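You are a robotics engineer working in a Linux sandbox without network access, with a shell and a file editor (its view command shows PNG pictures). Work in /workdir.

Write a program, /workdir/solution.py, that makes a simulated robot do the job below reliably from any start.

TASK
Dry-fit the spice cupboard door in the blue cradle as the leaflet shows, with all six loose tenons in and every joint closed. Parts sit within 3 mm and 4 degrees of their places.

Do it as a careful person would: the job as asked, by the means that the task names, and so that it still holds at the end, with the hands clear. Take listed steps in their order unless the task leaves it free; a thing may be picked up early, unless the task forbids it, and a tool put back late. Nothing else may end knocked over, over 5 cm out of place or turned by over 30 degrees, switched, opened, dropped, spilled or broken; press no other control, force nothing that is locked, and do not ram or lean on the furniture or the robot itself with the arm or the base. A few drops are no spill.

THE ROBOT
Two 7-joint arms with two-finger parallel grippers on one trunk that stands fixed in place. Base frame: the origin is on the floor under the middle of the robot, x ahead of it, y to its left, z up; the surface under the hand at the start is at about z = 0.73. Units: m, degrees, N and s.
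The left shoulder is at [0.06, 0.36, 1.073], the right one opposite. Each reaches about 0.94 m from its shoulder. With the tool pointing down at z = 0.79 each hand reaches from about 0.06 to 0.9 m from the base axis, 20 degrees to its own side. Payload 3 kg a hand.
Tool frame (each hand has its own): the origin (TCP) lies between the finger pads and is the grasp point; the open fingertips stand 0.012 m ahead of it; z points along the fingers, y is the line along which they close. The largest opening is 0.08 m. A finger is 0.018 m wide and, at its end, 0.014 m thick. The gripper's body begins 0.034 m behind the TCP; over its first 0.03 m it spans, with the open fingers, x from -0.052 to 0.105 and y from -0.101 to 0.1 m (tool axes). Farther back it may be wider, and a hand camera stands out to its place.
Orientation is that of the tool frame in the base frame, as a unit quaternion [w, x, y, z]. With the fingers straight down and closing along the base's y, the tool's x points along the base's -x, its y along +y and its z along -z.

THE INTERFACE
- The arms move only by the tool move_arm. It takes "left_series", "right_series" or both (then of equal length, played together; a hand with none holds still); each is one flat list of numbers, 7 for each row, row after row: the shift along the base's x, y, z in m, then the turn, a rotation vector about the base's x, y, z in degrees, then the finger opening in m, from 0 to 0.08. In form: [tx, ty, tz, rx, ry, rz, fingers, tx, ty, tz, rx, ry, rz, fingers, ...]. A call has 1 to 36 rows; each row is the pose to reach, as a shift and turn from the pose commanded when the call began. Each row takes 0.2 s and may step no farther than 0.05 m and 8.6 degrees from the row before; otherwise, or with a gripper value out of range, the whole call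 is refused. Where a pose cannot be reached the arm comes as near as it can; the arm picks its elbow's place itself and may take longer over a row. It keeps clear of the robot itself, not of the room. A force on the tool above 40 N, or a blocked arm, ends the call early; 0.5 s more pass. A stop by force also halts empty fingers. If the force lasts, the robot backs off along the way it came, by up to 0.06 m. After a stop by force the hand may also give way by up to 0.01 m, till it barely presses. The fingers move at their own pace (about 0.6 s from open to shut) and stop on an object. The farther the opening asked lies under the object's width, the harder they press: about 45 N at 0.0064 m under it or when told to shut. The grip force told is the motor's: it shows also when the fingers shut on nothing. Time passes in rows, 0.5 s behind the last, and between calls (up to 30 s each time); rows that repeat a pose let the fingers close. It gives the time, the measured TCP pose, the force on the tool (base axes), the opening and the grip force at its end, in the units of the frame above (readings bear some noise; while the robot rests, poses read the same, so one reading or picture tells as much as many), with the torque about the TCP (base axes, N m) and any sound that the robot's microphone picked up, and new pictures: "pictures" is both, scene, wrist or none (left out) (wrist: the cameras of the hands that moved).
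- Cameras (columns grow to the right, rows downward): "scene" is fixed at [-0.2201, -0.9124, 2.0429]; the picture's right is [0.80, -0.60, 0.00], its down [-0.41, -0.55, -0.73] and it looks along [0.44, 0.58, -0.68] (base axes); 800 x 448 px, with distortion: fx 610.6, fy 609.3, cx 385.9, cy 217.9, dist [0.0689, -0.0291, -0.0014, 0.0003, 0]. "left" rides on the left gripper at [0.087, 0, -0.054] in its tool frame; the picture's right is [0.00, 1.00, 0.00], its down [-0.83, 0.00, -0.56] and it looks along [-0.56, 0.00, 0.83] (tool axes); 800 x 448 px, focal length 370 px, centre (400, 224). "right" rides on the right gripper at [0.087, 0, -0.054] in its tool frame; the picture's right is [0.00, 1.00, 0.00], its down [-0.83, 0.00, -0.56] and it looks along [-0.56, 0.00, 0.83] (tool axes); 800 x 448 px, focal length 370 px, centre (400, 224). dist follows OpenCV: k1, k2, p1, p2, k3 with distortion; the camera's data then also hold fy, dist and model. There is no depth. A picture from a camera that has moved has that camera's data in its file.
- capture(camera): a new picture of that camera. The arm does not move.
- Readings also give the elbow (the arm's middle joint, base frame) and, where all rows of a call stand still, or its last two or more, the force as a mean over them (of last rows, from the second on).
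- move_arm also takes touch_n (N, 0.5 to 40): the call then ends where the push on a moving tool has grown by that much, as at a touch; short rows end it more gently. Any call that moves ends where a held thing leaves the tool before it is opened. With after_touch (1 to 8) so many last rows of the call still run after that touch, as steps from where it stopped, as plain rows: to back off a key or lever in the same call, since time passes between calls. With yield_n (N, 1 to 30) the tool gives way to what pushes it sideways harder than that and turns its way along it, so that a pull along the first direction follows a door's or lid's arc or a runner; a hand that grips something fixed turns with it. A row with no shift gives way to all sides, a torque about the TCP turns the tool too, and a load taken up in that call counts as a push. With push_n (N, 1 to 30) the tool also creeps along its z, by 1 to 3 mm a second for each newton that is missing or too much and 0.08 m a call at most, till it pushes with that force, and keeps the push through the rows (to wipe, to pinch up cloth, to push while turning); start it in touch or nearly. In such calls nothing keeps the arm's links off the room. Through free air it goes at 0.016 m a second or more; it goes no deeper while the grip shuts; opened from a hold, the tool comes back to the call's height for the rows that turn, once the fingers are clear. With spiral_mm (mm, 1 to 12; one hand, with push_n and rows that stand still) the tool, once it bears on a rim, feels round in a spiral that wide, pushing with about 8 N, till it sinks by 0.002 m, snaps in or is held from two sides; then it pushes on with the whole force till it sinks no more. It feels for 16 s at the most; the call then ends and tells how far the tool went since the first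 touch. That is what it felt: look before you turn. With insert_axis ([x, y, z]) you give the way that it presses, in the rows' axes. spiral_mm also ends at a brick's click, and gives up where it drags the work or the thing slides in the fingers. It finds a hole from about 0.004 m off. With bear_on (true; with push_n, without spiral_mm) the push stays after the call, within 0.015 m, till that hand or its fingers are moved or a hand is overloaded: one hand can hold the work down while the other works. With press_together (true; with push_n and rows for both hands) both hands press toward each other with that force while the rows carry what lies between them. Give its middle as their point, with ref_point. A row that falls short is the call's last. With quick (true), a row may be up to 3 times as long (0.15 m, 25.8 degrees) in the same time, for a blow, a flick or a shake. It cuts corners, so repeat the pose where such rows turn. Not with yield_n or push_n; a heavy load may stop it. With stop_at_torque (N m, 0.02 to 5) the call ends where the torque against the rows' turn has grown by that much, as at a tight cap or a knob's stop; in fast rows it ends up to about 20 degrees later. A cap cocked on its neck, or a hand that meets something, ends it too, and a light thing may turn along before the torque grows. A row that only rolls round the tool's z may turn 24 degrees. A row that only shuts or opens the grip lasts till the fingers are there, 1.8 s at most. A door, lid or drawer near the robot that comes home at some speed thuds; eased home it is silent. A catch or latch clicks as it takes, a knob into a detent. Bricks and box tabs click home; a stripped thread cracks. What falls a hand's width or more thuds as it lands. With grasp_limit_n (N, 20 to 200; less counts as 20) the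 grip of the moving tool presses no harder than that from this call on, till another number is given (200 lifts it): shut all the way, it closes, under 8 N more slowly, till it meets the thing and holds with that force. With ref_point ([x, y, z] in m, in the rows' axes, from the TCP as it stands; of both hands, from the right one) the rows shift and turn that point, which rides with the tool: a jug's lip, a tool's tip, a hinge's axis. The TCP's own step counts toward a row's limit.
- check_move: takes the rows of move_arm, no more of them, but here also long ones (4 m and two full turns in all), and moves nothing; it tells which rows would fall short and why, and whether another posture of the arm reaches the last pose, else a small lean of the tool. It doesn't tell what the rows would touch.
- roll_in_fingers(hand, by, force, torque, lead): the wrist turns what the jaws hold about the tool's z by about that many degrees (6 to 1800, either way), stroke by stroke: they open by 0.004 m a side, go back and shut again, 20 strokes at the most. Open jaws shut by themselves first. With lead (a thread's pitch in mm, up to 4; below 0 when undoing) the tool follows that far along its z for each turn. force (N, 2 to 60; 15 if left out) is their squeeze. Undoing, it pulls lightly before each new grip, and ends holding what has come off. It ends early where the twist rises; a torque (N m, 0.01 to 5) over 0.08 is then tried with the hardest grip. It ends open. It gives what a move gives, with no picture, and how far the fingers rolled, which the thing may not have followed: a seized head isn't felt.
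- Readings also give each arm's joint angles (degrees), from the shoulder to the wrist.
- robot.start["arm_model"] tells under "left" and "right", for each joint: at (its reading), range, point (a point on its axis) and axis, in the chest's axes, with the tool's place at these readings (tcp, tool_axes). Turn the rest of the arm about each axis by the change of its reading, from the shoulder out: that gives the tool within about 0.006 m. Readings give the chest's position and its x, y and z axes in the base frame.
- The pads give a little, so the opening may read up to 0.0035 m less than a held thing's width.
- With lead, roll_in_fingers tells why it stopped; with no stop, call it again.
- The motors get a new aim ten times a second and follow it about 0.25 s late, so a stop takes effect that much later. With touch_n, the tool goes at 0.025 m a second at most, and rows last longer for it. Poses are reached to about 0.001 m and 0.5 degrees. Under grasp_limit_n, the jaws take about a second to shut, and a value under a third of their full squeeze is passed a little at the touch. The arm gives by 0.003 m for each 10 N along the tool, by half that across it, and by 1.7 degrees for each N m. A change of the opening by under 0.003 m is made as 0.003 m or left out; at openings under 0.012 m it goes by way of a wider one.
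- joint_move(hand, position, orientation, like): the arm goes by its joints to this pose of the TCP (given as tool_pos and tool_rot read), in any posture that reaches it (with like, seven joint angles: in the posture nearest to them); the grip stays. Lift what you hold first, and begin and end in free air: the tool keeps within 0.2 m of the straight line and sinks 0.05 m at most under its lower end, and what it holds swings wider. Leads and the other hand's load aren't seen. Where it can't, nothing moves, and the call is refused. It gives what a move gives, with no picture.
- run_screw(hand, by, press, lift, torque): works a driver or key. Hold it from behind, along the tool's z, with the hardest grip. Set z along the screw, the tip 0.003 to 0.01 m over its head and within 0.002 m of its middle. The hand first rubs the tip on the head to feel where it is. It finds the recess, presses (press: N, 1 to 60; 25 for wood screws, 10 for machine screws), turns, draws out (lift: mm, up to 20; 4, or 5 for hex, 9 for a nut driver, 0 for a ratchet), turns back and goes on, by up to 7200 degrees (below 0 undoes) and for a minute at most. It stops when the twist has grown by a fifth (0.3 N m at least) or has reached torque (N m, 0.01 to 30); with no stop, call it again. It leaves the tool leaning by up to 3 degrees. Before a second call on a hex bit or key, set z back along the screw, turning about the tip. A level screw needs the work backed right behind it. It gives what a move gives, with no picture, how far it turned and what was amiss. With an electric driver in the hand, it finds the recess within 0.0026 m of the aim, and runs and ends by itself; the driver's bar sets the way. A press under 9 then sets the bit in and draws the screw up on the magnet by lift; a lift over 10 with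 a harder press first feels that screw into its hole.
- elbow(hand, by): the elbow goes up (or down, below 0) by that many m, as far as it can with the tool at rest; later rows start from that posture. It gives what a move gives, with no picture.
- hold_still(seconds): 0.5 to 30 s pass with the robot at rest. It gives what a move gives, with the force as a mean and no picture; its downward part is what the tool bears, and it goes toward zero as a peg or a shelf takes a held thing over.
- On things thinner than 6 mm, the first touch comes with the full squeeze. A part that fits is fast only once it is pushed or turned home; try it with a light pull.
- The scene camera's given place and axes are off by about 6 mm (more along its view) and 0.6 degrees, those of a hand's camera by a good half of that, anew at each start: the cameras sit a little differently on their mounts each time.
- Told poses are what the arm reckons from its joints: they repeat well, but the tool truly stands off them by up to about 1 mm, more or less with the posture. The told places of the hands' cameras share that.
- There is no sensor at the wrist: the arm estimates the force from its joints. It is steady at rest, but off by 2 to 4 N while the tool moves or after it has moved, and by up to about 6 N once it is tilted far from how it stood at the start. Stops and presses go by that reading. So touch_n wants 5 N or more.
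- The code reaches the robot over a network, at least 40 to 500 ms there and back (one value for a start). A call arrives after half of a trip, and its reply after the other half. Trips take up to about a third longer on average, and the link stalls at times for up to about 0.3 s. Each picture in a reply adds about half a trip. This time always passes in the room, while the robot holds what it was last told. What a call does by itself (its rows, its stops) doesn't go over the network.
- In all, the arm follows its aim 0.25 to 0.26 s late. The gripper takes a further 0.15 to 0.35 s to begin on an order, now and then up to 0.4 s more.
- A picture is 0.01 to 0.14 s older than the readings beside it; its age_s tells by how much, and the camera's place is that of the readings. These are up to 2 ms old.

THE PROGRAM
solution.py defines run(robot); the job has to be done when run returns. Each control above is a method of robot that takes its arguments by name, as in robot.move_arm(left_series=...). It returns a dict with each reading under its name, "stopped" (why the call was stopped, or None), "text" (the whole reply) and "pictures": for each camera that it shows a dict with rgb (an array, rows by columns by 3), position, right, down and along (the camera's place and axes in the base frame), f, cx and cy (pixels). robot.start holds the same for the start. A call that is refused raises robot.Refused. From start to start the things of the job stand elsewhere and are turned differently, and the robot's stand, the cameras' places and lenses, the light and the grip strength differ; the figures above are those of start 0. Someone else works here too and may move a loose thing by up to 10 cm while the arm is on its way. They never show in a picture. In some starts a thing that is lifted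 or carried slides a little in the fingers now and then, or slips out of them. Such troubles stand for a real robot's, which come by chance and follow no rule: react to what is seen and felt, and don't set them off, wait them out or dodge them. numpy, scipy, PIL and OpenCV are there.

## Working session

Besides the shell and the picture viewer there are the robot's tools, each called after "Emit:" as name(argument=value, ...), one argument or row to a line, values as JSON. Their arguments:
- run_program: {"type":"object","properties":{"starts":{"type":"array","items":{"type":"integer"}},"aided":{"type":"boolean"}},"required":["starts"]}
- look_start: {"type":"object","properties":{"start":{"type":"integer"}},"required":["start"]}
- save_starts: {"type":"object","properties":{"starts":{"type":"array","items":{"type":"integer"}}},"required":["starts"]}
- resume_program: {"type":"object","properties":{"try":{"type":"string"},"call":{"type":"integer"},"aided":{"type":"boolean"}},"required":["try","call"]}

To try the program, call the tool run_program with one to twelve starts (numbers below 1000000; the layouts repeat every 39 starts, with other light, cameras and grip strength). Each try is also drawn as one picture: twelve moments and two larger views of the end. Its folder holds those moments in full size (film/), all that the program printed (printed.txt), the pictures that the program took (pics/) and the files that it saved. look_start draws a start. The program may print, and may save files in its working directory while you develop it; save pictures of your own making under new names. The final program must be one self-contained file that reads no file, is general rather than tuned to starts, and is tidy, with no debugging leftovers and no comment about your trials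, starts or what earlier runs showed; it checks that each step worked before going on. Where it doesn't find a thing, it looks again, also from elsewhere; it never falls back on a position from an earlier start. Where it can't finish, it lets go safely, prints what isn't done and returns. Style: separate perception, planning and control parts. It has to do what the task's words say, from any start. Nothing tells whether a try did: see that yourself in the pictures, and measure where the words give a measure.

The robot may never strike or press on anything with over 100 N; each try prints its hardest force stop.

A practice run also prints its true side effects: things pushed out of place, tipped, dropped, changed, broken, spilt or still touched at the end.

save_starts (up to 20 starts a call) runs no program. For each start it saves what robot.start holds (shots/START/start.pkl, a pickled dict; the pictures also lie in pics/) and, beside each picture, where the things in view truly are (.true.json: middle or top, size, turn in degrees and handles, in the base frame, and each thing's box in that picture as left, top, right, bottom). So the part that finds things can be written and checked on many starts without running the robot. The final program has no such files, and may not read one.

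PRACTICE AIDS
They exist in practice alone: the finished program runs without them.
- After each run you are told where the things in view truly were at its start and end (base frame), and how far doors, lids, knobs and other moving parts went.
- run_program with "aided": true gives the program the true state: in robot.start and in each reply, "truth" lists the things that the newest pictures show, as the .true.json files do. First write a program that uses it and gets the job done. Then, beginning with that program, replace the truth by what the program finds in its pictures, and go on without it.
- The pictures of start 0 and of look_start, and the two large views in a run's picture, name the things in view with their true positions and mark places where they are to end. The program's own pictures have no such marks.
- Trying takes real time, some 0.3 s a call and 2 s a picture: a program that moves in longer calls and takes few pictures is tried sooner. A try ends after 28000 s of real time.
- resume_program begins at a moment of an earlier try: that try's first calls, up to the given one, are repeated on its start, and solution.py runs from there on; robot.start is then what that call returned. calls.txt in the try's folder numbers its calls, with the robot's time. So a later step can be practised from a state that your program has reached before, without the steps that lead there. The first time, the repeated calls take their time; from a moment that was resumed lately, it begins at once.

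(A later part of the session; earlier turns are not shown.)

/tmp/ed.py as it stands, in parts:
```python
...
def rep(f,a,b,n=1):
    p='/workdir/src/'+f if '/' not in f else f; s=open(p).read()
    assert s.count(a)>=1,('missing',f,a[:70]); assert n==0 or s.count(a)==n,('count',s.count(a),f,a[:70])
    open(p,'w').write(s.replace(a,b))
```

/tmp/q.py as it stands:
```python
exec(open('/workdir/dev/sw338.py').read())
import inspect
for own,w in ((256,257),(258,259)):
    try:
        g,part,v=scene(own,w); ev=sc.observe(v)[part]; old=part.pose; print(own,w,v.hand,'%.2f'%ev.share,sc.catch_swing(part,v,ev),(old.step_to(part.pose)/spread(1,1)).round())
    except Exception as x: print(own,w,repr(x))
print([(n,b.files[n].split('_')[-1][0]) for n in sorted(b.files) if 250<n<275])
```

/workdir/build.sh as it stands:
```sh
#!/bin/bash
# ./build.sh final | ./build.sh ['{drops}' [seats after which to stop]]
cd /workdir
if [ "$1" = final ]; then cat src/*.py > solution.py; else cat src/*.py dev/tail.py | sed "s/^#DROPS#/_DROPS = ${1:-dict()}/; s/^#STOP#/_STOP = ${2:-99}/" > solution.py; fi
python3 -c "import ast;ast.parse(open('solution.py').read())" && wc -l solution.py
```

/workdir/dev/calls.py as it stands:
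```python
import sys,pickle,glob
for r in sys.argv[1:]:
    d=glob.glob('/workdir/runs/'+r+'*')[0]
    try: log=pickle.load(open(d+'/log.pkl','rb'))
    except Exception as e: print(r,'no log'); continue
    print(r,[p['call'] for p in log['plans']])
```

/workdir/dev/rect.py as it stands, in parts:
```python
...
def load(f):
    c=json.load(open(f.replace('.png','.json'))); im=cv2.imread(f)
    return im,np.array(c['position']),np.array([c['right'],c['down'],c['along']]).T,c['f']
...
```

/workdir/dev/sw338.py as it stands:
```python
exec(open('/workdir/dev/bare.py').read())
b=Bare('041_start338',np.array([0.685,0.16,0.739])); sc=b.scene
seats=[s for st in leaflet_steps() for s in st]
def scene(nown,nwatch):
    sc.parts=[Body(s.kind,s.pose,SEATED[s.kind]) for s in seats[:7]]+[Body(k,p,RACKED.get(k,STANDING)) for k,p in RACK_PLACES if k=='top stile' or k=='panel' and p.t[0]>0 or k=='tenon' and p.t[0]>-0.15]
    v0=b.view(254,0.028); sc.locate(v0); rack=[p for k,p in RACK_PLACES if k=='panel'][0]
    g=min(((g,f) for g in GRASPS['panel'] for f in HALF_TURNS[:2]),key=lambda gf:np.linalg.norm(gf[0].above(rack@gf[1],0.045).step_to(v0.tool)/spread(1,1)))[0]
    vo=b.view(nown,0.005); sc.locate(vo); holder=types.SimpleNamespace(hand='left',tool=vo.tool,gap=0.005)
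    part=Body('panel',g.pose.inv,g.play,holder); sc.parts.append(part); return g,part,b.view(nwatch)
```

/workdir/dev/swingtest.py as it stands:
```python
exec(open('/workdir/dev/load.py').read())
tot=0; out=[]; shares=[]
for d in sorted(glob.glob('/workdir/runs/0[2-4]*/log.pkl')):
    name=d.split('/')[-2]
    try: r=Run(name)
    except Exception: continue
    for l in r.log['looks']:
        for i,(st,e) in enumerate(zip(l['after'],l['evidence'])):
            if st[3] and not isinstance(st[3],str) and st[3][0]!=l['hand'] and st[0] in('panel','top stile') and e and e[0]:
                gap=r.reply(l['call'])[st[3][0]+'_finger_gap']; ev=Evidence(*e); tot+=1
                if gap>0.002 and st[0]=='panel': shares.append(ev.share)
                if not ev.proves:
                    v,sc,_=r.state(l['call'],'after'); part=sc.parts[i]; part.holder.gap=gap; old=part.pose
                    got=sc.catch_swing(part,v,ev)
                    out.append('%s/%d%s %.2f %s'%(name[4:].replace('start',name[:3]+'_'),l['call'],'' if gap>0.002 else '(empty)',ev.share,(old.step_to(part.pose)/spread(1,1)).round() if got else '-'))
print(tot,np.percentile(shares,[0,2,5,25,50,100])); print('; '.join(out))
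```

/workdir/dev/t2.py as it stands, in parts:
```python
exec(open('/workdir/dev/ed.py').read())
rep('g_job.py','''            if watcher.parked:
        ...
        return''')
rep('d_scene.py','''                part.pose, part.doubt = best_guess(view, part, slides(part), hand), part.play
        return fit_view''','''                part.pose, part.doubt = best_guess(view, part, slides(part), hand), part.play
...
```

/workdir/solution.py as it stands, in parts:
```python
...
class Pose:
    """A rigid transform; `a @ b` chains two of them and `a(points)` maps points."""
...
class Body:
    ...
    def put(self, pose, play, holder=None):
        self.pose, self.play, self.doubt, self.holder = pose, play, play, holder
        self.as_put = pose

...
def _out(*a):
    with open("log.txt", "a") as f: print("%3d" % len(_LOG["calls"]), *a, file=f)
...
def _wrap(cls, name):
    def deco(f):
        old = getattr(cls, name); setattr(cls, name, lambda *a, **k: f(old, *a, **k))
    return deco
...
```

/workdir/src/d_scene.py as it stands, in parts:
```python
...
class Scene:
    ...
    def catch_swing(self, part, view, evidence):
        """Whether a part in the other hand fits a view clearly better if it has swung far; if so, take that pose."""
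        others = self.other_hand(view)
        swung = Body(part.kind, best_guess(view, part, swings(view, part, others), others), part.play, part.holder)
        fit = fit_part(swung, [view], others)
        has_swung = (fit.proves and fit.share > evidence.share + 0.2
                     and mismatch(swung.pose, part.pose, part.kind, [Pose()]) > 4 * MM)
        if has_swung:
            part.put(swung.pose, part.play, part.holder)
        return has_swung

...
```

```bash
cd /workdir; export OMP_NUM_THREADS=1 OPENBLAS_NUM_THREADS=1; sed -i 's/((256,257),(258,259))/((261,263),(265,266))/' /tmp/q.py; timeout 200 python3 /tmp/q.py | tail -3 | head -2; sed -n 1,200p dev/mkresume.py; python3 dev/calls.py 043_start402; awk '$1>=428 && $1<=520 || (f && $1!~/^[0-9]+$/){print; f=1; next} {f=0}' runs/043_start394/log.txt | grep -v -E "push|grip" | cut -c1-200 | head -50
```

```text
261 263 right 0.14 True [ 38.   0.  13.  -0. -40.  -0.]
265 266 right 0.16 True [ 40.   0.  27.  -0. -47.  -0.]
# mkresume.py RUN CALL : appends to solution.py the state that the run had when it planned at that call
import sys,pickle,glob,base64,zlib
d=glob.glob('/workdir/runs/'+sys.argv[1]+'*')[0]; log=pickle.load(open(d+'/log.pkl','rb')); call=int(sys.argv[2])
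plan=[p for p in log['plans'] if p['call']==call][-1]
state={'plan':plan,'mounts':{l['hand']:l['mount'] for l in log['looks']},'start':{k:v for k,v in log['start'].items() if k not in('truth','text')},'origin':log.get('origin')}
for h in ('left','right'):
    if h not in state['mounts']: print('no mount',h)
open('/workdir/solution.py','a').write('''
import base64,zlib
_S=pickle.loads(zlib.decompress(base64.b64decode(%r)))
_LOG["origin"]=_S["origin"]
@_wrap(_Robot,"__init__")
def _(old,self,robot):
    old(self,robot); self.start={**_S["start"],**{k:v for k,v in robot.start.items() if k!="pictures"}}; _LOG["start"]=_S["start"]
@_wrap(Job,"survey")
def _(old,job):
    p=_S["plan"]; sc=job.scene; sc.missing=[]; sc.parts=[]; sc.leaflet.pose=Pose(*p["leaflet"])
    for k,pose,play,l in p["parts"]:
        b=Body(k,Pose(*pose),next((x for x in (STANDING,LYING) if np.array_equal(x,play)),play)); sc.parts.append(b)
        if not l: next(s for s in job.seats if s.takes(b)).part=b
    for h,a in job.arms.items():
        c=a.calibration; c.kit=a.frame=Pose(*p["kits"][h]); c.mount=Pose(*_S["mounts"][h]); a.opening=float(np.clip(a.gap,0,0.08))
'''%base64.b64encode(zlib.compress(pickle.dumps(state))))
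043_start402 [30, 55, 85, 117, 146, 176, 204, 232, 467, 493, 530, 564, 595, 624]
428 look l tcp[-120.1   -0.7   80.6] arm[-0.2  0.5  0.2] kit 280/0.83
        top stile 216/1.00 at[-120.2   -0.    26.9] moved[-0.  -0.2 -0.   0.  -0.   0.1]
430 look l tcp[-120.4    0.2   35.6] arm[-0.1  0.3  0.3] kit 161/0.80
        top stile 218/1.00 at[-120.3   -0.    26.7] moved[ 0.   0.2 -0.2  0.   0.  -0. ]
434    !! stopped in row 4 (left hand): the held thing left the tool; the commanded pose is now the measured one None ['stopped in row 4 (left hand): the held thing left the tool; the commanded pose i
434 MISHAP the left arm was stopped: stopped in row 4 (left hand): the held thing left the tool; the commanded pose is now the measured one
434 NOTE recover top stile held [('l', array([-121.,    0.,  166.]), 0.0)] clock 833.4
449 search 6 views 12s [('top stile', [-139.0, 0.0, 28.0], 90, 90, '')] missing []
451 === top stile at [-139.4    0.3   28.4] -> the other hand [-150.  -112.7  330. ] by right tool [ 89.9 -20.    0.5] grasp [-50.    5.6   0. ] open 67/45/45 cost 2.6  clock 879.9 real 1198
453 look r tcp[-138.4  -48.1   78.9] arm[-1.4 -0.3  0.3] kit 581/0.67
        top stile 203/1.00 at[-139.1   -0.    28.3] moved[-0.4 -0.1  0.2  0.2  0.  -0. ]
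456 NOTE hand over top stile to top stile at [-150.  -112.7  330. ] axes [-0.2  0.7 -0.6] [-0.2 -0.7 -0.6]
463    catch top stile 191/0.99 moved [-0.  -0.4  0.6  0.3 -0.7  0.3] 
465    catch top stile 178/0.98 moved [-0.   0.1 -0.1 -0.1  0.3 -0. ] 
475 look l tcp[  0.4   1.1 259.2] arm[ 0.2  0.6 -0.8] kit 393/0.94
        HELD top stile 216/1.00 at[  0.5   0.7 249.3] moved[-0.   0.  -0.  -0.   0.1  0.1]
475 MISHAP the top stile's grooves aren't as they seemed from afar
475 NOTE recover top stile held [('l', array([  0.,   1., 259.]), 20.0)] clock 941.0
479 look l tcp[-119.4    0.3   74.6] arm[-0.2  0.5  0.5] kit 243/0.75
        HELD top stile 216/1.00 at[-119.5   -0.    64.6] moved[ 0.   0.1 -0.1 -0.   0.1  0.1]
481 look l tcp[-119.8    0.3   55.2] arm[-0.2  0.2  0.6] kit 188/0.86
        HELD top stile 216/1.00 at[-119.8   -0.    45.2] moved[ 0.   0.1 -0.  -0.   0.1  0.1]
487 look l tcp[-119.8    0.8   92.2] arm[-0.2  0.9  0.5] kit 284/0.74
        top stile 216/1.00 at[-120.     0.    26.9] moved[ 0.  -0.   0.4  0.  -0.  -0.1]
487 MISHAP the top stile's grooves aren't as they seemed from afar
487 NOTE recover top stile  [('l', array([-120.,    1.,   92.]), 40.0)] clock 960.9
501 search 6 views 15s [('top stile', [-120.0, -1.0, 27.0], 90, 180, '')] missing []
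503 untwist left [ 37. -70. -44. 148. -41.  93. -30.] -> [-26. -45.  -0. 152.  -0.  74. -71.] [ 0.   0.  -0.3]
503 === top stile at [-120.1   -1.3   26.7] -> the other hand [-270.  -112.7  240. ] by right tool [89.8 -0.  -0. ] grasp [-25.    0.   -8.5] open 42/20/20 cost 1.4  clock 1011.7 real 1338
505 look r tcp[-120.   -24.6   80.2] arm[-0.9 -0.6 -0. ] kit 427/0.78
        top stile 438/1.00 at[-119.9   -2.    27.2] moved[-0.7  0.2 -0.5  0.2  0.  -0. ]
508 NOTE hand over top stile to top stile at [-270.  -112.7  240. ] axes [ 0.   1.  -0.1] [ 0.  -1.  -0.1]
515    catch top stile 216/0.98 moved [-0.   0.7  1.6 -0.4 -0.9  0.4] 
517    catch top stile 216/0.99 moved [-0.   0.   0.6 -0.  -0.6 -0.1] 
```

```bash
cd /workdir; export OMP_NUM_THREADS=1 OPENBLAS_NUM_THREADS=1; sed -n 236,242p runs/043_start402/calls.txt | cut -c1-120; ./build.sh 'dict()' 9; python3 dev/mkresume.py 043_start402 232; python3 - <<'E'
import pickle
L=pickle.load(open('/workdir/runs/043_start402/log.pkl','rb'))
l=[l for l in L['looks'] if l['call']==239][0]
t,R=[s for s in l['before'] if s[3]][0][3][2]
open('/workdir/solution.py','a').write('''
_FIRST=[1]
@_wrap(Job,"pick")
def _(old,job,arm,t):
    if not _FIRST: return old(job,arm,t)
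    _FIRST.clear(); t.part.put(Pose(%r,np.array(%r)),t.grasp.play,arm); arm.opening=0; arm.least_gap=0.002; _out("resumed",t.hand,t.grasp.pose.t*1000)
'''%(t.tolist(),R.tolist()))
E
```

```text
236 430.1 s move_arm
237 431.6 s move_arm
238 437.0 s move_arm
239 437.7 s move_arm
240 440.6 s move_arm
241 441.4 s move_arm
242 443.6 s move_arm
2845 solution.py
```

Emit:
resume_program(
  try="043_start402",
  call=238,
)

```text
start 402: the program ran to its end; ended at 683 s after 117 calls; force stops 0; side effects: none; picture: runs/044_start402/film.png
truly, at the start (base frame, m): grooved stile middle [0.545, 0.01, 0.765], turned -90.0 degrees; grooved stile middle [0.615, 0.01, 0.765], turned -90.0 degrees; end rail middle [0.517, 0.264, 0.801], turned 87.0 degrees; twin groove rail middle [0.822, 0.213, 0.801], turned 2.0 degrees; end rail middle [0.725, 0.347, 0.801], turned 8.0 degrees; painted door panel middle [0.722, -0.28, 0.812], turned -90.0 degrees; painted door panel middle [0.782, -0.28, 0.812], turned -90.0 degrees; loose tenon middle [0.555, -0.235, 0.763], turned -90.0 degrees; loose tenon middle [0.555, -0.282, 0.763], turned -90.0 degrees; loose tenon middle [0.555, -0.329, 0.763], turned -90.0 degrees; loose tenon middle [0.61, -0.235, 0.763], turned -90.0 degrees; loose tenon middle [0.61, -0.282, 0.763], turned -90.0 degrees; loose tenon middle [0.61, -0.329, 0.763], turned -90.0 degrees; door cradle middle [0.735, 0.01, 0.757], turned -90.0 degrees; door kit board middle [0.675, 0.01, 0.75], turned -90.0 degrees; cross screwdriver middle [0.93, -0.301, 0.831], turned -90.0 degrees
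truly, at the end (base frame, m): grooved stile middle [0.735, 0.009, 0.773], turned -90.0 degrees; grooved stile middle [0.615, 0.01, 0.765], turned -90.0 degrees; end rail middle [0.735, -0.132, 0.858], turned 90.0 degrees; twin groove rail middle [0.735, 0.009, 0.858], turned -90.0 degrees; end rail middle [0.735, 0.151, 0.858], turned -91.0 degrees; painted door panel middle [0.735, 0.08, 0.857], turned -90.0 degrees; painted door panel middle [0.735, -0.062, 0.857], turned -90.0 degrees; loose tenon middle [0.61, -0.235, 0.763], turned -90.0 degrees; loose tenon middle [0.61, -0.282, 0.763], turned -90.0 degrees; loose tenon middle [0.61, -0.329, 0.763], turned -90.0 degrees
truly, parts that move: way bar (green end pushed in: it drives in; red: o slides from -5 (shut) to 5 (open) mm: 5 at the start, 5 to 5 on the way, 5 at the end
Trying anew: the panel has swung in the fingers.
Trying anew: the panel isn't where it was put.
Not done: enough for this test; the upper left tenon isn't fitted; the upper middle tenon isn't fitted; the upper right tenon isn't fitted; the top stile isn't fitted.
```

```bash
cd /workdir; head -48 runs/044_start402/log.txt | cut -c1-180
```

```text
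  2 resumed right [-25.   -0.   57.4]
  4 look r tcp[ -1.   43.2 333.3] arm[ 1.1  0.3 -0.7] kit 567/0.92
        bottom stile 35/0.69 at[ 0.1 -1.2 34.7] moved[ 0.  -0.3 -0.   0.  -0.   0. ]
        twin rail 10/1.00 at[ -0.4  -1.6 120.4] moved[-0.9  0.2 -0.  -0.1 -0.1  0.4]
  6 look l tcp[-182.1  197.6  367.2] arm[ 0.3 -0.5  0.2] kit 793/0.85
        SLID HELD panel 172/0.38 at[ -1.  68. 262.] moved[ -0.5  -0.  -14.3   0.1  -0.5   0.1]
  8 look r tcp[ -0.9  45.5 327.5] arm[ 0.8  0.3 -0.9] kit 614/0.90
        bottom stile 43/0.72 at[ 0.1 -1.  34.7] moved[ 0.  0.  0. -0. -0.  0.]
        twin rail 14/1.00 at[ -0.3  -1.4 120.2] moved[-0.1  0.1  0.  -0.1 -0.   0.2]
  9 look l tcp[-181.8  197.7  366.9] arm[ 0.3 -0.2  0.4] kit 793/0.85
        SLID HELD panel 172/0.36 at[ -0.8  68.8 261.3] moved[-1.4  0.2 -8.9 -0.  -0.1 -0.1]
  9 MISHAP the panel has swung in the fingers
  9 NOTE recover panel held [('l', array([-182.,  198.,  367.]), 40.0), ('r', array([ -1.,  46., 327.]), 5.2)] clock 456.4
 10    grip 0 gap 5.2 force 35.8
 11    grip 52 gap 52.0 force 0.1
 17 look r tcp[ -10.  -346.3  192.4] arm[ 0.5 -0.1  0.5] kit 808/0.87
        low: panel(45,-288) 119/0.28
 19 look r tcp[ -10.5 -346.   172.8] arm[ 0.5 -0.3  0.7] kit 862/0.84
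        low: panel(45,-288) 133/0.32
 20    push 17.5 -> 17.7 off [0.1 0.3] F[1.1, -0.1, -0.6] at [ -10.4 -345.8]
 21    push -3.0 -> -0.3 off [-0.4 -0.2] F[1.8, -0.3, 3.8] at [ -10.4 -345.8]
 22    push -0.8 -> -0.3 off [-0.2 -0.2] F[1.0, -0.3, 1.4] at [ -10.4 -345.8]
 23    grip 18 gap 18.2 force 0.0
 25 look r tcp[ -10.8 -345.7  199.4] arm[ 0.5 -0.4  0.6] kit 787/0.85
        low: panel(-9,-289) 93/0.15, panel(45,-288) 114/0.31
 25 MISHAP the panel isn't where it was put
 25 NOTE recover panel  [('r', array([ -11., -346.,  199.]), 40.2)] clock 487.3
 26    grip 52 gap 52.2 force 0.1
 42 search 7 views 11s [('panel', [-5.0, -292.0, 74.0], 90, 5, '')] missing []
 44 === panel at [  -5.1 -291.7   74.2] -> the other hand [-150.   -11.6  240. ] by right tool [90.1  0.1  5. ] grasp [13.  0. 68.] open 28/6/6 cost 5.0  clock 538.9 real 490
 46 look r tcp[   4.5 -279.2  185. ] arm[ 0.4 -0.4  1. ] kit 1008/0.76
        panel 102/0.31 at[  45.6 -288.3   72.8] moved[ 0.   0.3 -0.  -0.4 -0.  -0.1]
        panel 102/0.78 at[  -4.7 -292.2   73.8] moved[-0.5 -0.4 -0.4 -0.2  0.4 -0.4]
 46    catch panel 120/0.91 moved [-3.3 -0.5  2.3 -0.3  0.2  0.4] 
 48    grip 0 gap 5.3 force 36.3
 49 NOTE hand over panel to left panel at [-150.   -11.6  240. ] axes [0. 1. 0.] [ 0. -1.  0.]
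 56    catch panel 243/0.91 moved [ 0.9  0.  -3.4 -0.   0.9 -0.3] 
 58    catch panel 286/0.93 moved [ 0.8 -0.1 -3.4 -0.1 -4.3  0. ] 
 60    grip 0 gap 6.0 force 36.0
 61    grip 18 gap 18.2 force 0.0
 68 look l tcp[ -0.9  69.1 332.7] arm[ 0.  -0.9 -0.7] kit 681/0.89
 70 look r tcp[-240.5  -98.3  402. ] arm[-0.4 -0.7  0. ] kit 638/0.86
        SLID HELD panel 106/0.84 at[ -1.4  71.2 274.8] moved[ 1.2 -0.6  2.2 -0.3  1.7  0.1]
 72 look l tcp[  0.5  69.  314.8] arm[-0.1 -0.7 -1.2] kit 695/0.89
 73 look r tcp[-240.7  -98.5  401.8] arm[-0.1 -0.7  0.1] kit 637/0.86
        SLID HELD panel 110/0.81 at[  0.2  69.4 256.3] moved[ 1.3  0.1  2.7 -0.1  1.8  0.1]
 74    push 126.5 -> 125.9 off [-0.7 -0.3] F[-0.7, 0.4, 0.7] at [-0.6 69.2]
 76    push -3.0 -> 1.2 off [-0.6 -0.4] F[0.1, -0.1, 5.7] at [-0.6 69.2]
```

```bash
cd /workdir; export OMP_NUM_THREADS=1 OPENBLAS_NUM_THREADS=1; cat > /tmp/e.py <<'E'
exec(open('/workdir/dev/ed.py').read())
rep('d_scene.py','has_swung = (fit.proves and','has_swung = (fit.confirms and')
E
python3 /tmp/e.py; timeout 500 python3 dev/swingtest.py | tr ';' '\n' | grep -v empty | tr '\n' ';'; echo; awk 'length>120' src/*.py; ./build.sh final; diff <(cat dev/src_v8/*.py) solution.py | grep '^>' | cut -c3-; python3 -m pyflakes solution.py 2>&1 | head -5
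```

```text
436 [0.33 0.58 0.66 0.72 0.75 0.89]; 022_217/445 0.47 [ 1.  0. -0. -0.  2. -0.]; 024_226/515 0.57 [ 1. -1. 10. -1. -0.  0.]; 027_265/332 0.65 -; 028_243/396 0.64 -; 028_245/338 0.55 -; 028_245/364 0.62 -; 028_245/367 0.64 -; 035_294/252 0.66 -; 035_304/270 0.66 -; 043_389/260 0.64 -; 043_399/261 0.65 -; 043_402/241 0.36 [ 12.  -0. -10.   0.  13.   0.]; 043_402/244 0.33 [ 12.  -0. -15.   0.  14.   0.]; 044_402/6 0.38 [ 12.  -0. -11.   0.  14.   0.]; 044_402/9 0.36 [ 13.  -0. -17.   0.  14.   0.];
2667 solution.py
def swings(view, part, others):
    """Guesses for a held part that may have swung far in the fingers: at each swing, the place that suits a view."""
    def merit(pose):
        return agreement(view, Body(part.kind, pose, part.play, part.holder), others)

    yield part.pose, 0
    for swing in range(-44, 45, 2):
        pose = Pose(R=turn(Y, swing)) @ part.as_put
        for axis in (Z, X):
            pose = max((pose @ Pose(axis * shift * MM) for shift in range(-36, 37, 2)), key=merit)
        yield pose, 0


    def catch_swing(self, part, view, evidence):
        """Whether a part in the other hand fits a view clearly better if it has swung far; if so, take that pose."""
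        others = self.other_hand(view)
        swung = Body(part.kind, best_guess(view, part, swings(view, part, others), others), part.play, part.holder)
        fit = fit_part(swung, [view], others)
        has_swung = (fit.confirms and fit.share > evidence.share + 0.2
                     and mismatch(swung.pose, part.pose, part.kind, [Pose()]) > 4 * MM)
        if has_swung:
            part.put(swung.pose, part.play, part.holder)
        return has_swung

        self.length = self.upper_arm + self.forearm
    def posture(self, positions, axes):
        """For each of several tool poses: how much farther the arm could stretch, its twist and its wrist's bend."""
        forearm = hub = positions - self.hand_length * z - self.shoulder
        return self.length - span[..., 0], twist, np.arccos(np.clip((unit(forearm) * z).sum(-1), -1, 1)) / DEG

    def strain(self, positions, axes):
        """A cost for each of several tool poses; infinite for those out of reach."""
        spare, twist, bend = self.posture(positions, axes)
        apart = positions - self.hand_length * axes[..., 2] - parking_pose(OTHER[self.hand]).t
        possible = ((spare > 0.014) & (self.length - spare > 0.24) & (twist_spare > 15) & (bend > 27)
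                    & (np.linalg.norm(apart[..., :2], axis=-1) > 0.28))
    def drawn_in(self, poses):
        """The poses of a way, drawn toward the shoulder where they would stretch the arm more than its ends do."""
        positions = np.array([pose.t for pose in poses])
        spare, _, _ = self.posture(positions, np.array([pose.R for pose in poses]))
        lacks = np.maximum(min(spare[0], spare[-1], 0.01) - spare, 0)
        inward = unit((self.shoulder - positions) * (1, 1, 0))
        return [pose.shifted(direction * 1.15 * lack) for pose, direction, lack in zip(poses, inward, lacks)]

        around, kit, reach = self.around(roaming=ROAMING), self.calibrations[hand].kit, self.reaches[hand]
            line = reach.line(kit @ ends[0], kit @ ends[1], np.linspace(0, 1, 25))
            poses = [kit.inv @ pose for pose in reach.drawn_in([kit @ start, *line, kit @ goal])[1:-1]]
            stopped, short = self.reading["stopped"], "out of reach" in self.reading["text"]
            self.aim = self.told if stopped or short else rows[-1]
            if stopped:
                raise Mishap(f"the {self.hand} arm was stopped: {stopped}")
            if short:
                raise OutOfReach(f"the {self.hand} hand's way leads out of its reach")
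        corners, rows = [self.aim] + [self.frame @ goal for goal in goals], [self.aim]
        rows = self.reach.drawn_in(rows)
        longest = np.linalg.norm(np.diff([row.t for row in rows], axis=0), axis=1).max()
        return self.rows(goals, 0.8 * stride) if longest > 0.0495 and stride > 0.02 else rows[1:]
        view, evidence = self.observe(arm)
        if not seat.guides:
            return
        self.check_grooves(part, view)
        if part.kind in ("panel", "top stile"):
            view, evidence = self.observe(watcher)
            if not evidence[part].proves and self.scene.catch_swing(part, view, evidence[part]):
                raise Mishap(f"the {part.kind} has swung in the fingers")
        if evidence[part].denies:
            raise Mishap(f"the {part.kind} doesn't lie in the fingers as it was taken")
python3.13: No module named pyflakes
```

```bash
cd /workdir; cp -r src dev/src_v10; cp solution.py dev/solution_045.py; grep -n -i -E "open\(|pickle|truth|#" solution.py | grep -v "^.*# ===\|# ----" | head -20
```

```text
21:# Geometry
338:# Perception
1284:# Planning
1827:        return (self.righting(part, seats, loose) or self.lay_open(part, seats, loose, low_grasps(part))
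1828:                or self.lay_open(part, seats, loose, askew_grasps(part)) or self.sliding(part))
1896:    def lay_open(self, part, seats, loose, grasps):
1997:# Control
2138:        with suppress(Mishap):  # a stop by force eases off as well
```

Emit:
run_program(
  starts=[404,405,406,407,408,409,410,411,412,413,414,415],
)

```text
start 404: the program ran to its end; ended at 775 s after 445 calls; force stops 0; side effects: none; picture: runs/045_start404/film.png
truly, at the start (base frame, m): grooved stile middle [0.495, 0.06, 0.765], turned -90.0 degrees; grooved stile middle [0.565, 0.06, 0.765], turned -90.0 degrees; end rail middle [0.684, 0.417, 0.801], turned -52.0 degrees; twin groove rail middle [0.487, 0.338, 0.801], turned -29.0 degrees; end rail middle [0.444, 0.206, 0.801], turned -127.0 degrees; painted door panel middle [0.672, -0.23, 0.812], turned -90.0 degrees; painted door panel middle [0.732, -0.23, 0.812], turned -90.0 degrees; loose tenon middle [0.505, -0.185, 0.763], turned -90.0 degrees; loose tenon middle [0.505, -0.232, 0.763], turned -90.0 degrees; loose tenon middle [0.505, -0.279, 0.763], turned -90.0 degrees; loose tenon middle [0.56, -0.185, 0.763], turned -90.0 degrees; loose tenon middle [0.56, -0.232, 0.763], turned -90.0 degrees; loose tenon middle [0.56, -0.279, 0.763], turned -90.0 degrees; door kit board middle [0.625, 0.06, 0.75], turned -90.0 degrees; door cradle middle [0.685, 0.06, 0.757], turned -90.0 degrees; electric cross screwdriver middle [0.879, -0.167, 0.889], turned -90.0 degrees
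truly, at the end (base frame, m): grooved stile middle [0.685, 0.06, 0.773], turned -90.0 degrees; grooved stile middle [0.685, 0.06, 0.943], turned -90.0 degrees; end rail middle [0.685, 0.202, 0.858], turned -90.0 degrees; twin groove rail middle [0.686, 0.06, 0.858], turned -90.0 degrees; end rail middle [0.686, -0.082, 0.858], turned 90.0 degrees; painted door panel middle [0.685, 0.13, 0.857], turned -90.0 degrees; painted door panel middle [0.685, -0.011, 0.857], turned -90.0 degrees
truly, parts that move: way bar (green end pushed in: it drives in; red: o slides from -5 (shut) to 5 (open) mm: 5 at the start, 5 to 5 on the way, 5 at the end; electric cross screwdriver shaft turns from 0 (shut) to 360 (open) degrees: 0 at the start, 0 to 0 on the way, 0 at the end
The door is dry-fitted in the cradle.

start 405: the program ran to its end; ended at 962 s after 450 calls; force stops 0; side effects: none; picture: runs/045_start405/film.png
truly, at the start (base frame, m): grooved stile middle [0.545, -0.004, 0.765], turned 90.0 degrees; grooved stile middle [0.615, 0.01, 0.765], turned -90.0 degrees; end rail middle [0.787, 0.342, 0.801], turned 101.0 degrees; twin groove rail middle [0.526, 0.201, 0.801], turned 160.0 degrees; end rail middle [0.506, 0.267, 0.801], turned -59.0 degrees; painted door panel middle [0.725, -0.28, 0.812], turned -90.0 degrees; painted door panel middle [0.785, -0.28, 0.812], turned -90.0 degrees; loose tenon middle [0.555, -0.235, 0.763], turned -90.0 degrees; loose tenon middle [0.555, -0.282, 0.763], turned -90.0 degrees; loose tenon middle [0.555, -0.329, 0.763], turned -90.0 degrees; loose tenon middle [0.61, -0.235, 0.763], turned -90.0 degrees; loose tenon middle [0.61, -0.282, 0.763], turned -90.0 degrees; loose tenon middle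 [0.61, -0.329, 0.763], turned -90.0 degrees; door kit board middle [0.675, 0.01, 0.75], turned -90.0 degrees; door cradle middle [0.735, 0.01, 0.757], turned -90.0 degrees; cross screwdriver middle [0.93, -0.301, 0.831], turned -90.0 degrees
truly, at the end (base frame, m): grooved stile middle [0.736, 0.01, 0.773], turned 90.0 degrees; grooved stile middle [0.735, 0.011, 0.943], turned -90.0 degrees; end rail middle [0.736, 0.151, 0.858], turned -90.0 degrees; twin groove rail middle [0.736, 0.011, 0.858], turned 90.0 degrees; end rail middle [0.736, -0.131, 0.858], turned 90.0 degrees; painted door panel middle [0.736, 0.08, 0.857], turned -90.0 degrees; painted door panel middle [0.735, -0.06, 0.857], turned -90.0 degrees
truly, parts that move: way bar (green end pushed in: it drives in; red: o slides from -5 (shut) to 5 (open) mm: 5 at the start, 5 to 5 on the way, 5 at the end
The door is dry-fitted in the cradle.

start 406: the program ran to its end; ended at 848 s after 454 calls; force stops 0; side effects: none; picture: runs/045_start406/film.png
truly, at the start (base frame, m): grooved stile middle [0.545, 0.06, 0.765], turned -90.0 degrees; grooved stile middle [0.615, 0.06, 0.765], turned -90.0 degrees; end rail middle [0.496, 0.128, 0.801], turned 124.0 degrees; twin groove rail middle [0.769, 0.315, 0.801], turned 131.0 degrees; end rail middle [0.495, 0.31, 0.801], turned 103.0 degrees; painted door panel middle [0.722, -0.23, 0.812], turned -90.0 degrees; painted door panel middle [0.782, -0.23, 0.812], turned -90.0 degrees; loose tenon middle [0.555, -0.185, 0.763], turned -90.0 degrees; loose tenon middle [0.555, -0.232, 0.763], turned -90.0 degrees; loose tenon middle [0.555, -0.279, 0.763], turned -90.0 degrees; loose tenon middle [0.61, -0.185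, 0.763], turned -90.0 degrees; loose tenon middle [0.61, -0.232, 0.763], turned -90.0 degrees; loose tenon middle [0.61, -0.279, 0.763], turned -90.0 degrees; door cradle middle [0.735, 0.06, 0.757], turned -90.0 degrees; door kit board middle [0.675, 0.06, 0.75], turned -90.0 degrees; door leaflet middle [1.006, 0.149, 0.863], turned -94.0 degrees
truly, at the end (base frame, m): grooved stile middle [0.735, 0.06, 0.773], turned -90.0 degrees; grooved stile middle [0.735, 0.06, 0.943], turned -90.0 degrees; end rail middle [0.736, -0.081, 0.858], turned 90.0 degrees; twin groove rail middle [0.735, 0.06, 0.858], turned 90.0 degrees; end rail middle [0.736, 0.201, 0.858], turned -90.0 degrees; painted door panel middle [0.735, 0.131, 0.857], turned -90.0 degrees; painted door panel middle [0.735, -0.01, 0.857], turned -90.0 degrees
truly, parts that move: way bar (green end pushed in: it drives in; red: o slides from -5 (shut) to 5 (open) mm: 5 at the start, 5 to 5 on the way, 5 at the end; electric cross screwdriver shaft turns from 0 (shut) to 360 (open) degrees: 0 at the start, 0 to 0 on the way, 0 at the end
The door is dry-fitted in the cradle.

start 407: the program ran to its end; ended at 786 s after 463 calls; force stops 0; side effects: none; picture: runs/045_start407/film.png
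truly, at the start (base frame, m): grooved stile middle [0.545, 0.16, 0.765], turned -90.0 degrees; grooved stile middle [0.615, 0.16, 0.765], turned -90.0 degrees; end rail middle [0.731, 0.504, 0.801], turned -61.0 degrees; twin groove rail middle [0.649, 0.522, 0.801], turned -9.0 degrees; end rail middle [0.53, 0.427, 0.801], turned 70.0 degrees; painted door panel middle [0.722, -0.13, 0.812], turned -90.0 degrees; painted door panel middle [0.782, -0.13, 0.812], turned -90.0 degrees; loose tenon middle [0.555, -0.085, 0.763], turned -90.0 degrees; loose tenon middle [0.555, -0.132, 0.763], turned -90.0 degrees; loose tenon middle [0.555, -0.179, 0.763], turned -90.0 degrees; loose tenon middle [0.61, -0.085, 0.763], turned -90.0 degrees; loose tenon middle [0.61, -0.132, 0.763], turned -90.0 degrees; loose tenon middle [0.61, -0.179, 0.763], turned -90.0 degrees; electric cross screwdriver middle [0.929, -0.067, 0.889], turned -90.0 degrees; cross screwdriver middle [0.93, -0.151, 0.831], turned -90.0 degrees; way bar (green end pushed in: it drives in; red: o middle [0.924, -0.067, 0.838], slid to 0.005 (shut -0.005, open 0.005)
truly, at the end (base frame, m): grooved stile middle [0.734, 0.16, 0.773], turned -90.0 degrees; grooved stile middle [0.734, 0.159, 0.943], turned -90.0 degrees; end rail middle [0.735, 0.3, 0.858], turned -90.0 degrees; twin groove rail middle [0.735, 0.16, 0.858], turned -90.0 degrees; end rail middle [0.734, 0.019, 0.858], turned 90.0 degrees; painted door panel middle [0.735, 0.23, 0.857], turned -90.0 degrees; painted door panel middle [0.735, 0.09, 0.857], turned -90.0 degrees
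truly, parts that move: way bar (green end pushed in: it drives in; red: o slides from -5 (shut) to 5 (open) mm: 5 at the start, 5 to 5 on the way, 5 at the end; electric cross screwdriver shaft turns from 0 (shut) to 360 (open) degrees: 0 at the start, 0 to 0 on the way, 0 at the end
Trying anew: the left arm was stopped: stopped in row 16 (left hand): the held thing left the tool; the commanded pose is now the measured one.
The door is dry-fitted in the cradle.

start 408: the program ran to its end; ended at 883 s after 485 calls; force stops 0; side effects: none; picture: runs/045_start408/film.png
truly, at the start (base frame, m): grooved stile middle [0.545, 0.01, 0.765], turned -90.0 degrees; grooved stile middle [0.615, 0.01, 0.765], turned -90.0 degrees; end rail middle [0.825, 0.177, 0.801], turned 179.0 degrees; twin groove rail middle [0.852, 0.118, 0.801], turned -169.0 degrees; end rail middle [0.691, 0.359, 0.801], turned 17.0 degrees; painted door panel middle [0.722, -0.28, 0.812], turned -90.0 degrees; painted door panel middle [0.782, -0.28, 0.812], turned -90.0 degrees; loose tenon middle [0.555, -0.235, 0.763], turned -90.0 degrees; loose tenon middle [0.555, -0.282, 0.763], turned -90.0 degrees; loose tenon middle [0.555, -0.329, 0.763], turned -90.0 degrees; loose tenon middle [0.61, -0.235, 0.763], turned -90.0 degrees; loose tenon middle [0.61, -0.282, 0.763], turned -90.0 degrees; loose tenon middle [0.61, -0.329, 0.763], turned -90.0 degrees; door kit board middle [0.675, 0.01, 0.75], turned -90.0 degrees; door cradle middle [0.735, 0.01, 0.757], turned -90.0 degrees; cross screwdriver middle [0.93, -0.301, 0.831], turned -90.0 degrees
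truly, at the end (base frame, m): grooved stile middle [0.735, 0.01, 0.773], turned -90.0 degrees; grooved stile middle [0.735, 0.01, 0.943], turned -90.0 degrees; end rail middle [0.735, -0.131, 0.858], turned 90.0 degrees; twin groove rail middle [0.735, 0.01, 0.858], turned 90.0 degrees; end rail middle [0.736, 0.151, 0.858], turned -90.0 degrees; painted door panel middle [0.735, 0.081, 0.857], turned -90.0 degrees; painted door panel middle [0.735, -0.06, 0.857], turned -90.0 degrees
truly, parts that move: way bar (green end pushed in: it drives in; red: o slides from -5 (shut) to 5 (open) mm: 5 at the start, 5 to 5 on the way, 5 at the end; electric cross screwdriver shaft turns from 0 (shut) to 360 (open) degrees: 0 at the start, 0 to 0 on the way, 0 at the end
The door is dry-fitted in the cradle.

start 409: the program ran to its end; ended at 955 s after 509 calls; force stops 0; side effects: none; picture: runs/045_start409/film.png
truly, at the start (base frame, m): grooved stile middle [0.445, 0.01, 0.765], turned -90.0 degrees; grooved stile middle [0.515, 0.01, 0.765], turned -90.0 degrees; end rail middle [0.437, 0.222, 0.801], turned -118.0 degrees; twin groove rail middle [0.556, 0.371, 0.801], turned 130.0 degrees; end rail middle [0.51, 0.204, 0.801], turned -177.0 degrees; painted door panel middle [0.622, -0.28, 0.812], turned -90.0 degrees; painted door panel middle [0.682, -0.28, 0.812], turned -90.0 degrees; loose tenon middle [0.455, -0.235, 0.763], turned -90.0 degrees; loose tenon middle [0.455, -0.282, 0.763], turned -90.0 degrees; loose tenon middle [0.455, -0.329, 0.763], turned -90.0 degrees; loose tenon middle [0.51, -0.235, 0.763], turned -90.0 degrees; loose tenon middle [0.51, -0.282, 0.763], turned -90.0 degrees; loose tenon middle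 [0.51, -0.329, 0.763], turned -90.0 degrees; door cradle middle [0.635, 0.01, 0.757], turned -90.0 degrees; door leaflet middle [0.896, 0.196, 0.863], turned -86.0 degrees; door kit board middle [0.575, 0.01, 0.75], turned -90.0 degrees
truly, at the end (base frame, m): grooved stile middle [0.635, 0.01, 0.773], turned -90.0 degrees; grooved stile middle [0.635, 0.009, 0.943], turned -90.0 degrees; end rail middle [0.635, 0.15, 0.858], turned -90.0 degrees; twin groove rail middle [0.635, 0.009, 0.858], turned 90.0 degrees; end rail middle [0.635, -0.132, 0.858], turned 90.0 degrees; painted door panel middle [0.635, 0.08, 0.857], turned -90.0 degrees; painted door panel middle [0.635, -0.061, 0.857], turned -90.0 degrees
truly, parts that move: way bar (green end pushed in: it drives in; red: o slides from -5 (shut) to 5 (open) mm: 5 at the start, 5 to 5 on the way, 5 at the end
Trying anew: the right arm was stopped: stopped in row 17 (right hand): the held thing left the tool; the commanded pose is now the measured one.
Trying anew: the left arm was stopped: stopped in row 8 (left hand): the held thing left the tool; the commanded pose is now the measured one.
The door is dry-fitted in the cradle.

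start 410: the program ran to its end; ended at 893 s after 482 calls; force stops 0; side effects: none; picture: runs/045_start410/film.png
truly, at the start (base frame, m): grooved stile middle [0.345, 0.16, 0.765], turned -90.0 degrees; grooved stile middle [0.415, 0.16, 0.765], turned -90.0 degrees; end rail middle [0.3, 0.259, 0.801], turned -95.0 degrees; twin groove rail middle [0.64, 0.188, 0.801], turned 31.0 degrees; end rail middle [0.302, 0.454, 0.801], turned 159.0 degrees; painted door panel middle [0.522, -0.13, 0.812], turned -90.0 degrees; painted door panel middle [0.582, -0.13, 0.812], turned -90.0 degrees; loose tenon middle [0.355, -0.085, 0.763], turned -90.0 degrees; loose tenon middle [0.355, -0.132, 0.763], turned -90.0 degrees; loose tenon middle [0.355, -0.179, 0.763], turned -90.0 degrees; loose tenon middle [0.41, -0.085, 0.763], turned -90.0 degrees; loose tenon middle [0.41, -0.132, 0.763], turned -90.0 degrees; loose tenon middle [0.41, -0.179, 0.763], turned -90.0 degrees; electric cross screwdriver middle [0.729, -0.067, 0.889], turned -90.0 degrees; cross screwdriver middle [0.73, -0.151, 0.831], turned -90.0 degrees; door cradle middle [0.535, 0.16, 0.757], turned -90.0 degrees
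truly, at the end (base frame, m): grooved stile middle [0.535, 0.159, 0.773], turned -90.0 degrees; grooved stile middle [0.535, 0.159, 0.943], turned -90.0 degrees; end rail middle [0.536, 0.3, 0.858], turned -91.0 degrees; twin groove rail middle [0.535, 0.159, 0.858], turned -90.0 degrees; end rail middle [0.535, 0.018, 0.858], turned 90.0 degrees; painted door panel middle [0.535, 0.23, 0.857], turned -90.0 degrees; painted door panel middle [0.535, 0.089, 0.857], turned -90.0 degrees
truly, parts that move: way bar (green end pushed in: it drives in; red: o slides from -5 (shut) to 5 (open) mm: 5 at the start, 5 to 5 on the way, 5 at the end
Trying anew: the left arm was stopped: stopped in row 23 (left hand): the held thing left the tool; the commanded pose is now the measured one.
Trying anew: the left arm was stopped: stopped in row 5 (left hand): the held thing left the tool; the commanded pose is now the measured one.
The door is dry-fitted in the cradle.

start 411: the program ran to its end; ended at 789 s after 419 calls; force stops 0; side effects: none; picture: runs/045_start411/film.png
truly, at the start (base frame, m): grooved stile middle [0.395, 0.11, 0.765], turned -90.0 degrees; grooved stile middle [0.465, 0.11, 0.765], turned -90.0 degrees; end rail middle [0.551, 0.458, 0.801], turned 81.0 degrees; twin groove rail middle [0.691, 0.187, 0.801], turned -31.0 degrees; end rail middle [0.337, 0.316, 0.801], turned -81.0 degrees; painted door panel middle [0.572, -0.18, 0.812], turned -90.0 degrees; painted door panel middle [0.632, -0.18, 0.812], turned -90.0 degrees; loose tenon middle [0.405, -0.135, 0.763], turned -90.0 degrees; loose tenon middle [0.405, -0.182, 0.763], turned -90.0 degrees; loose tenon middle [0.405, -0.229, 0.763], turned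 -90.0 degrees; loose tenon middle [0.46, -0.135, 0.763], turned -90.0 degrees; loose tenon middle [0.46, -0.182, 0.763], turned -90.0 degrees; loose tenon middle [0.46, -0.229, 0.763], turned -90.0 degrees; cross screwdriver middle [0.78, -0.201, 0.831], turned -90.0 degrees; electric cross screwdriver middle [0.779, -0.117, 0.889], turned -90.0 degrees; way bar (green end pushed in: it drives in; red: o middle [0.774, -0.117, 0.838], slid to 0.005 (shut -0.005, open 0.005)
truly, at the end (base frame, m): grooved stile middle [0.585, 0.111, 0.773], turned -90.0 degrees; grooved stile middle [0.586, 0.11, 0.943], turned -90.0 degrees; end rail middle [0.586, -0.03, 0.858], turned 90.0 degrees; twin groove rail middle [0.585, 0.11, 0.858], turned -90.0 degrees; end rail middle [0.585, 0.252, 0.858], turned -90.0 degrees; painted door panel middle [0.585, 0.181, 0.857], turned -90.0 degrees; painted door panel middle [0.586, 0.041, 0.857], turned -90.0 degrees
truly, parts that move: way bar (green end pushed in: it drives in; red: o slides from -5 (shut) to 5 (open) mm: 5 at the start, 5 to 5 on the way, 5 at the end; electric cross screwdriver shaft turns from 0 (shut) to 360 (open) degrees: 0 at the start, 0 to 0 on the way, 0 at the end
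The door is dry-fitted in the cradle.

start 412: the program ran to its end; ended at 746 s after 428 calls; force stops 0; side effects: none; picture: runs/045_start412/film.png
truly, at the start (base frame, m): grooved stile middle [0.495, 0.16, 0.765], turned -90.0 degrees; grooved stile middle [0.565, 0.16, 0.765], turned -90.0 degrees; end rail middle [0.658, 0.516, 0.801], turned -159.0 degrees; twin groove rail middle [0.453, 0.388, 0.801], turned -104.0 degrees; end rail middle [0.773, 0.26, 0.801], turned 132.0 degrees; painted door panel middle [0.672, -0.13, 0.812], turned -90.0 degrees; painted door panel middle [0.732, -0.13, 0.812], turned -90.0 degrees; loose tenon middle [0.505, -0.085, 0.763], turned -90.0 degrees; loose tenon middle [0.505, -0.132, 0.763], turned -90.0 degrees; loose tenon middle [0.505, -0.179, 0.763], turned -90.0 degrees; loose tenon middle [0.56, -0.085, 0.763], turned -90.0 degrees; loose tenon middle [0.56, -0.132, 0.763], turned -90.0 degrees; loose tenon middle [0.56, -0.179, 0.763], turned -90.0 degrees; electric cross screwdriver middle [0.879, -0.067, 0.889], turned -90.0 degrees; cross screwdriver middle [0.88, -0.151, 0.831], turned -90.0 degrees; door cradle middle [0.685, 0.16, 0.757], turned -90.0 degrees
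truly, at the end (base frame, m): grooved stile middle [0.685, 0.159, 0.773], turned -90.0 degrees; grooved stile middle [0.685, 0.158, 0.943], turned -90.0 degrees; end rail middle [0.686, 0.3, 0.858], turned -90.0 degrees; twin groove rail middle [0.685, 0.159, 0.858], turned -90.0 degrees; end rail middle [0.685, 0.018, 0.858], turned 90.0 degrees; painted door panel middle [0.685, 0.23, 0.857], turned -90.0 degrees; painted door panel middle [0.685, 0.089, 0.857], turned -90.0 degrees
truly, parts that move: way bar (green end pushed in: it drives in; red: o slides from -5 (shut) to 5 (open) mm: 5 at the start, 5 to 5 on the way, 5 at the end; electric cross screwdriver shaft turns from 0 (shut) to 360 (open) degrees: 0 at the start, 0 to 0 on the way, 0 at the end
The door is dry-fitted in the cradle.

start 413: the program ran to its end; ended at 1130 s after 522 calls; force stops 0; side effects: none; picture: runs/045_start413/film.png
truly, at the start (base frame, m): grooved stile middle [0.505, 0.182, 0.761], turned 89.0 degrees; grooved stile middle [0.615, 0.11, 0.765], turned -90.0 degrees; end rail middle [0.51, 0.381, 0.801], turned -14.0 degrees; twin groove rail middle [0.81, 0.378, 0.801], turned 116.0 degrees; end rail middle [0.701, 0.461, 0.801], turned -154.0 degrees; painted door panel middle [0.722, -0.18, 0.812], turned -90.0 degrees; painted door panel middle [0.782, -0.18, 0.812], turned -90.0 degrees; loose tenon middle [0.555, -0.135, 0.763], turned -90.0 degrees; loose tenon middle [0.555, -0.182, 0.763], turned -90.0 degrees; loose tenon middle [0.555, -0.229, 0.763], turned -90.0 degrees; loose tenon middle [0.61, -0.135, 0.763], turned -90.0 degrees; loose tenon middle [0.61, -0.182, 0.763], turned -90.0 degrees; loose tenon middle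 [0.61, -0.229, 0.763], turned -90.0 degrees; door cradle middle [0.735, 0.11, 0.757], turned -90.0 degrees; door kit board middle [0.675, 0.11, 0.75], turned -90.0 degrees; electric cross screwdriver middle [0.929, -0.117, 0.889], turned -90.0 degrees
truly, at the end (base frame, m): grooved stile middle [0.735, 0.11, 0.773], turned 90.0 degrees; grooved stile middle [0.735, 0.109, 0.943], turned -90.0 degrees; end rail middle [0.736, -0.031, 0.858], turned 90.0 degrees; twin groove rail middle [0.736, 0.109, 0.858], turned 90.0 degrees; end rail middle [0.735, 0.25, 0.858], turned -90.0 degrees; painted door panel middle [0.735, 0.18, 0.857], turned -90.0 degrees; painted door panel middle [0.735, 0.039, 0.857], turned -90.0 degrees
truly, parts that move: way bar (green end pushed in: it drives in; red: o slides from -5 (shut) to 5 (open) mm: 5 at the start, 5 to 5 on the way, 5 at the end; electric cross screwdriver shaft turns from 0 (shut) to 360 (open) degrees: 0 at the start, 0 to 0 on the way, 0 at the end
Trying anew: the left arm was stopped: stopped in row 5 (left hand): the held thing left the tool; the commanded pose is now the measured one.
Trying anew: the left arm was stopped: stopped in row 5 (left hand): the held thing left the tool; the commanded pose is now the measured one.
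The door is dry-fitted in the cradle.

start 414: the program ran to its end; ended at 971 s after 464 calls; force stops 0; side effects: none; picture: runs/045_start414/film.png
truly, at the start (base frame, m): grooved stile middle [0.445, -0.04, 0.765], turned -90.0 degrees; grooved stile middle [0.515, -0.04, 0.765], turned -90.0 degrees; end rail middle [0.693, 0.247, 0.801], turned 57.0 degrees; twin groove rail middle [0.746, 0.075, 0.801], turned -41.0 degrees; end rail middle [0.41, 0.208, 0.801], turned -128.0 degrees; painted door panel middle [0.622, -0.33, 0.812], turned -90.0 degrees; painted door panel middle [0.682, -0.33, 0.812], turned -90.0 degrees; loose tenon middle [0.455, -0.285, 0.763], turned -90.0 degrees; loose tenon middle [0.455, -0.332, 0.763], turned -90.0 degrees; loose tenon middle [0.455, -0.379, 0.763], turned -90.0 degrees; loose tenon middle [0.51, -0.285, 0.763], turned -90.0 degrees; loose tenon middle [0.51, -0.332, 0.763], turned -90.0 degrees; loose tenon middle [0.51, -0.379, 0.763], turned -90.0 degrees; door kit board middle [0.575, -0.04, 0.75], turned -90.0 degrees; door cradle middle [0.635, -0.04, 0.757], turned -90.0 degrees; cross screwdriver middle [0.83, -0.351, 0.831], turned -90.0 degrees
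truly, at the end (base frame, m): grooved stile middle [0.635, -0.041, 0.773], turned -90.0 degrees; grooved stile middle [0.635, -0.04, 0.943], turned -90.0 degrees; end rail middle [0.636, 0.1, 0.858], turned -90.0 degrees; twin groove rail middle [0.635, -0.04, 0.858], turned -90.0 degrees; end rail middle [0.635, -0.181, 0.858], turned 90.0 degrees; painted door panel middle [0.635, 0.029, 0.857], turned -90.0 degrees; painted door panel middle [0.635, -0.111, 0.857], turned -90.0 degrees
truly, parts that move: way bar (green end pushed in: it drives in; red: o slides from -5 (shut) to 5 (open) mm: 5 at the start, 5 to 5 on the way, 5 at the end; electric cross screwdriver shaft turns from 0 (shut) to 360 (open) degrees: 0 at the start, 0 to 0 on the way, 0 at the end
The door is dry-fitted in the cradle.

start 415: the program ran to its end; ended at 846 s after 471 calls; force stops 0; side effects: none; picture: runs/045_start415/film.png
truly, at the start (base frame, m): grooved stile middle [0.545, 0.01, 0.765], turned -90.0 degrees; grooved stile middle [0.615, 0.01, 0.765], turned -90.0 degrees; end rail middle [0.515, 0.315, 0.801], turned 23.0 degrees; twin groove rail middle [0.84, 0.13, 0.801], turned -111.0 degrees; end rail middle [0.829, 0.211, 0.801], turned -159.0 degrees; painted door panel middle [0.722, -0.28, 0.812], turned -90.0 degrees; painted door panel middle [0.782, -0.28, 0.812], turned -90.0 degrees; loose tenon middle [0.555, -0.235, 0.763], turned -90.0 degrees; loose tenon middle [0.555, -0.282, 0.763], turned -90.0 degrees; loose tenon middle [0.555, -0.329, 0.763], turned -90.0 degrees; loose tenon middle [0.61, -0.235, 0.763], turned -90.0 degrees; loose tenon middle [0.61, -0.282, 0.763], turned -90.0 degrees; loose tenon middle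 [0.61, -0.329, 0.763], turned -90.0 degrees; door cradle middle [0.735, 0.01, 0.757], turned -90.0 degrees; door kit board middle [0.675, 0.01, 0.75], turned -90.0 degrees; door leaflet middle [1.01, 0.133, 0.863], turned -90.0 degrees
truly, at the end (base frame, m): grooved stile middle [0.735, 0.01, 0.773], turned -90.0 degrees; grooved stile middle [0.735, 0.01, 0.943], turned -90.0 degrees; end rail middle [0.735, -0.131, 0.858], turned 89.0 degrees; twin groove rail middle [0.736, 0.01, 0.858], turned -90.0 degrees; end rail middle [0.735, 0.15, 0.858], turned -90.0 degrees; painted door panel middle [0.735, 0.08, 0.857], turned -90.0 degrees; painted door panel middle [0.736, -0.061, 0.857], turned -90.0 degrees
truly, parts that move: way bar (green end pushed in: it drives in; red: o slides from -5 (shut) to 5 (open) mm: 5 at the start, 5 to 5 on the way, 5 at the end; electric cross screwdriver shaft turns from 0 (shut) to 360 (open) degrees: 0 at the start, 0 to 0 on the way, 0 at the end
The door is dry-fitted in the cradle.
```

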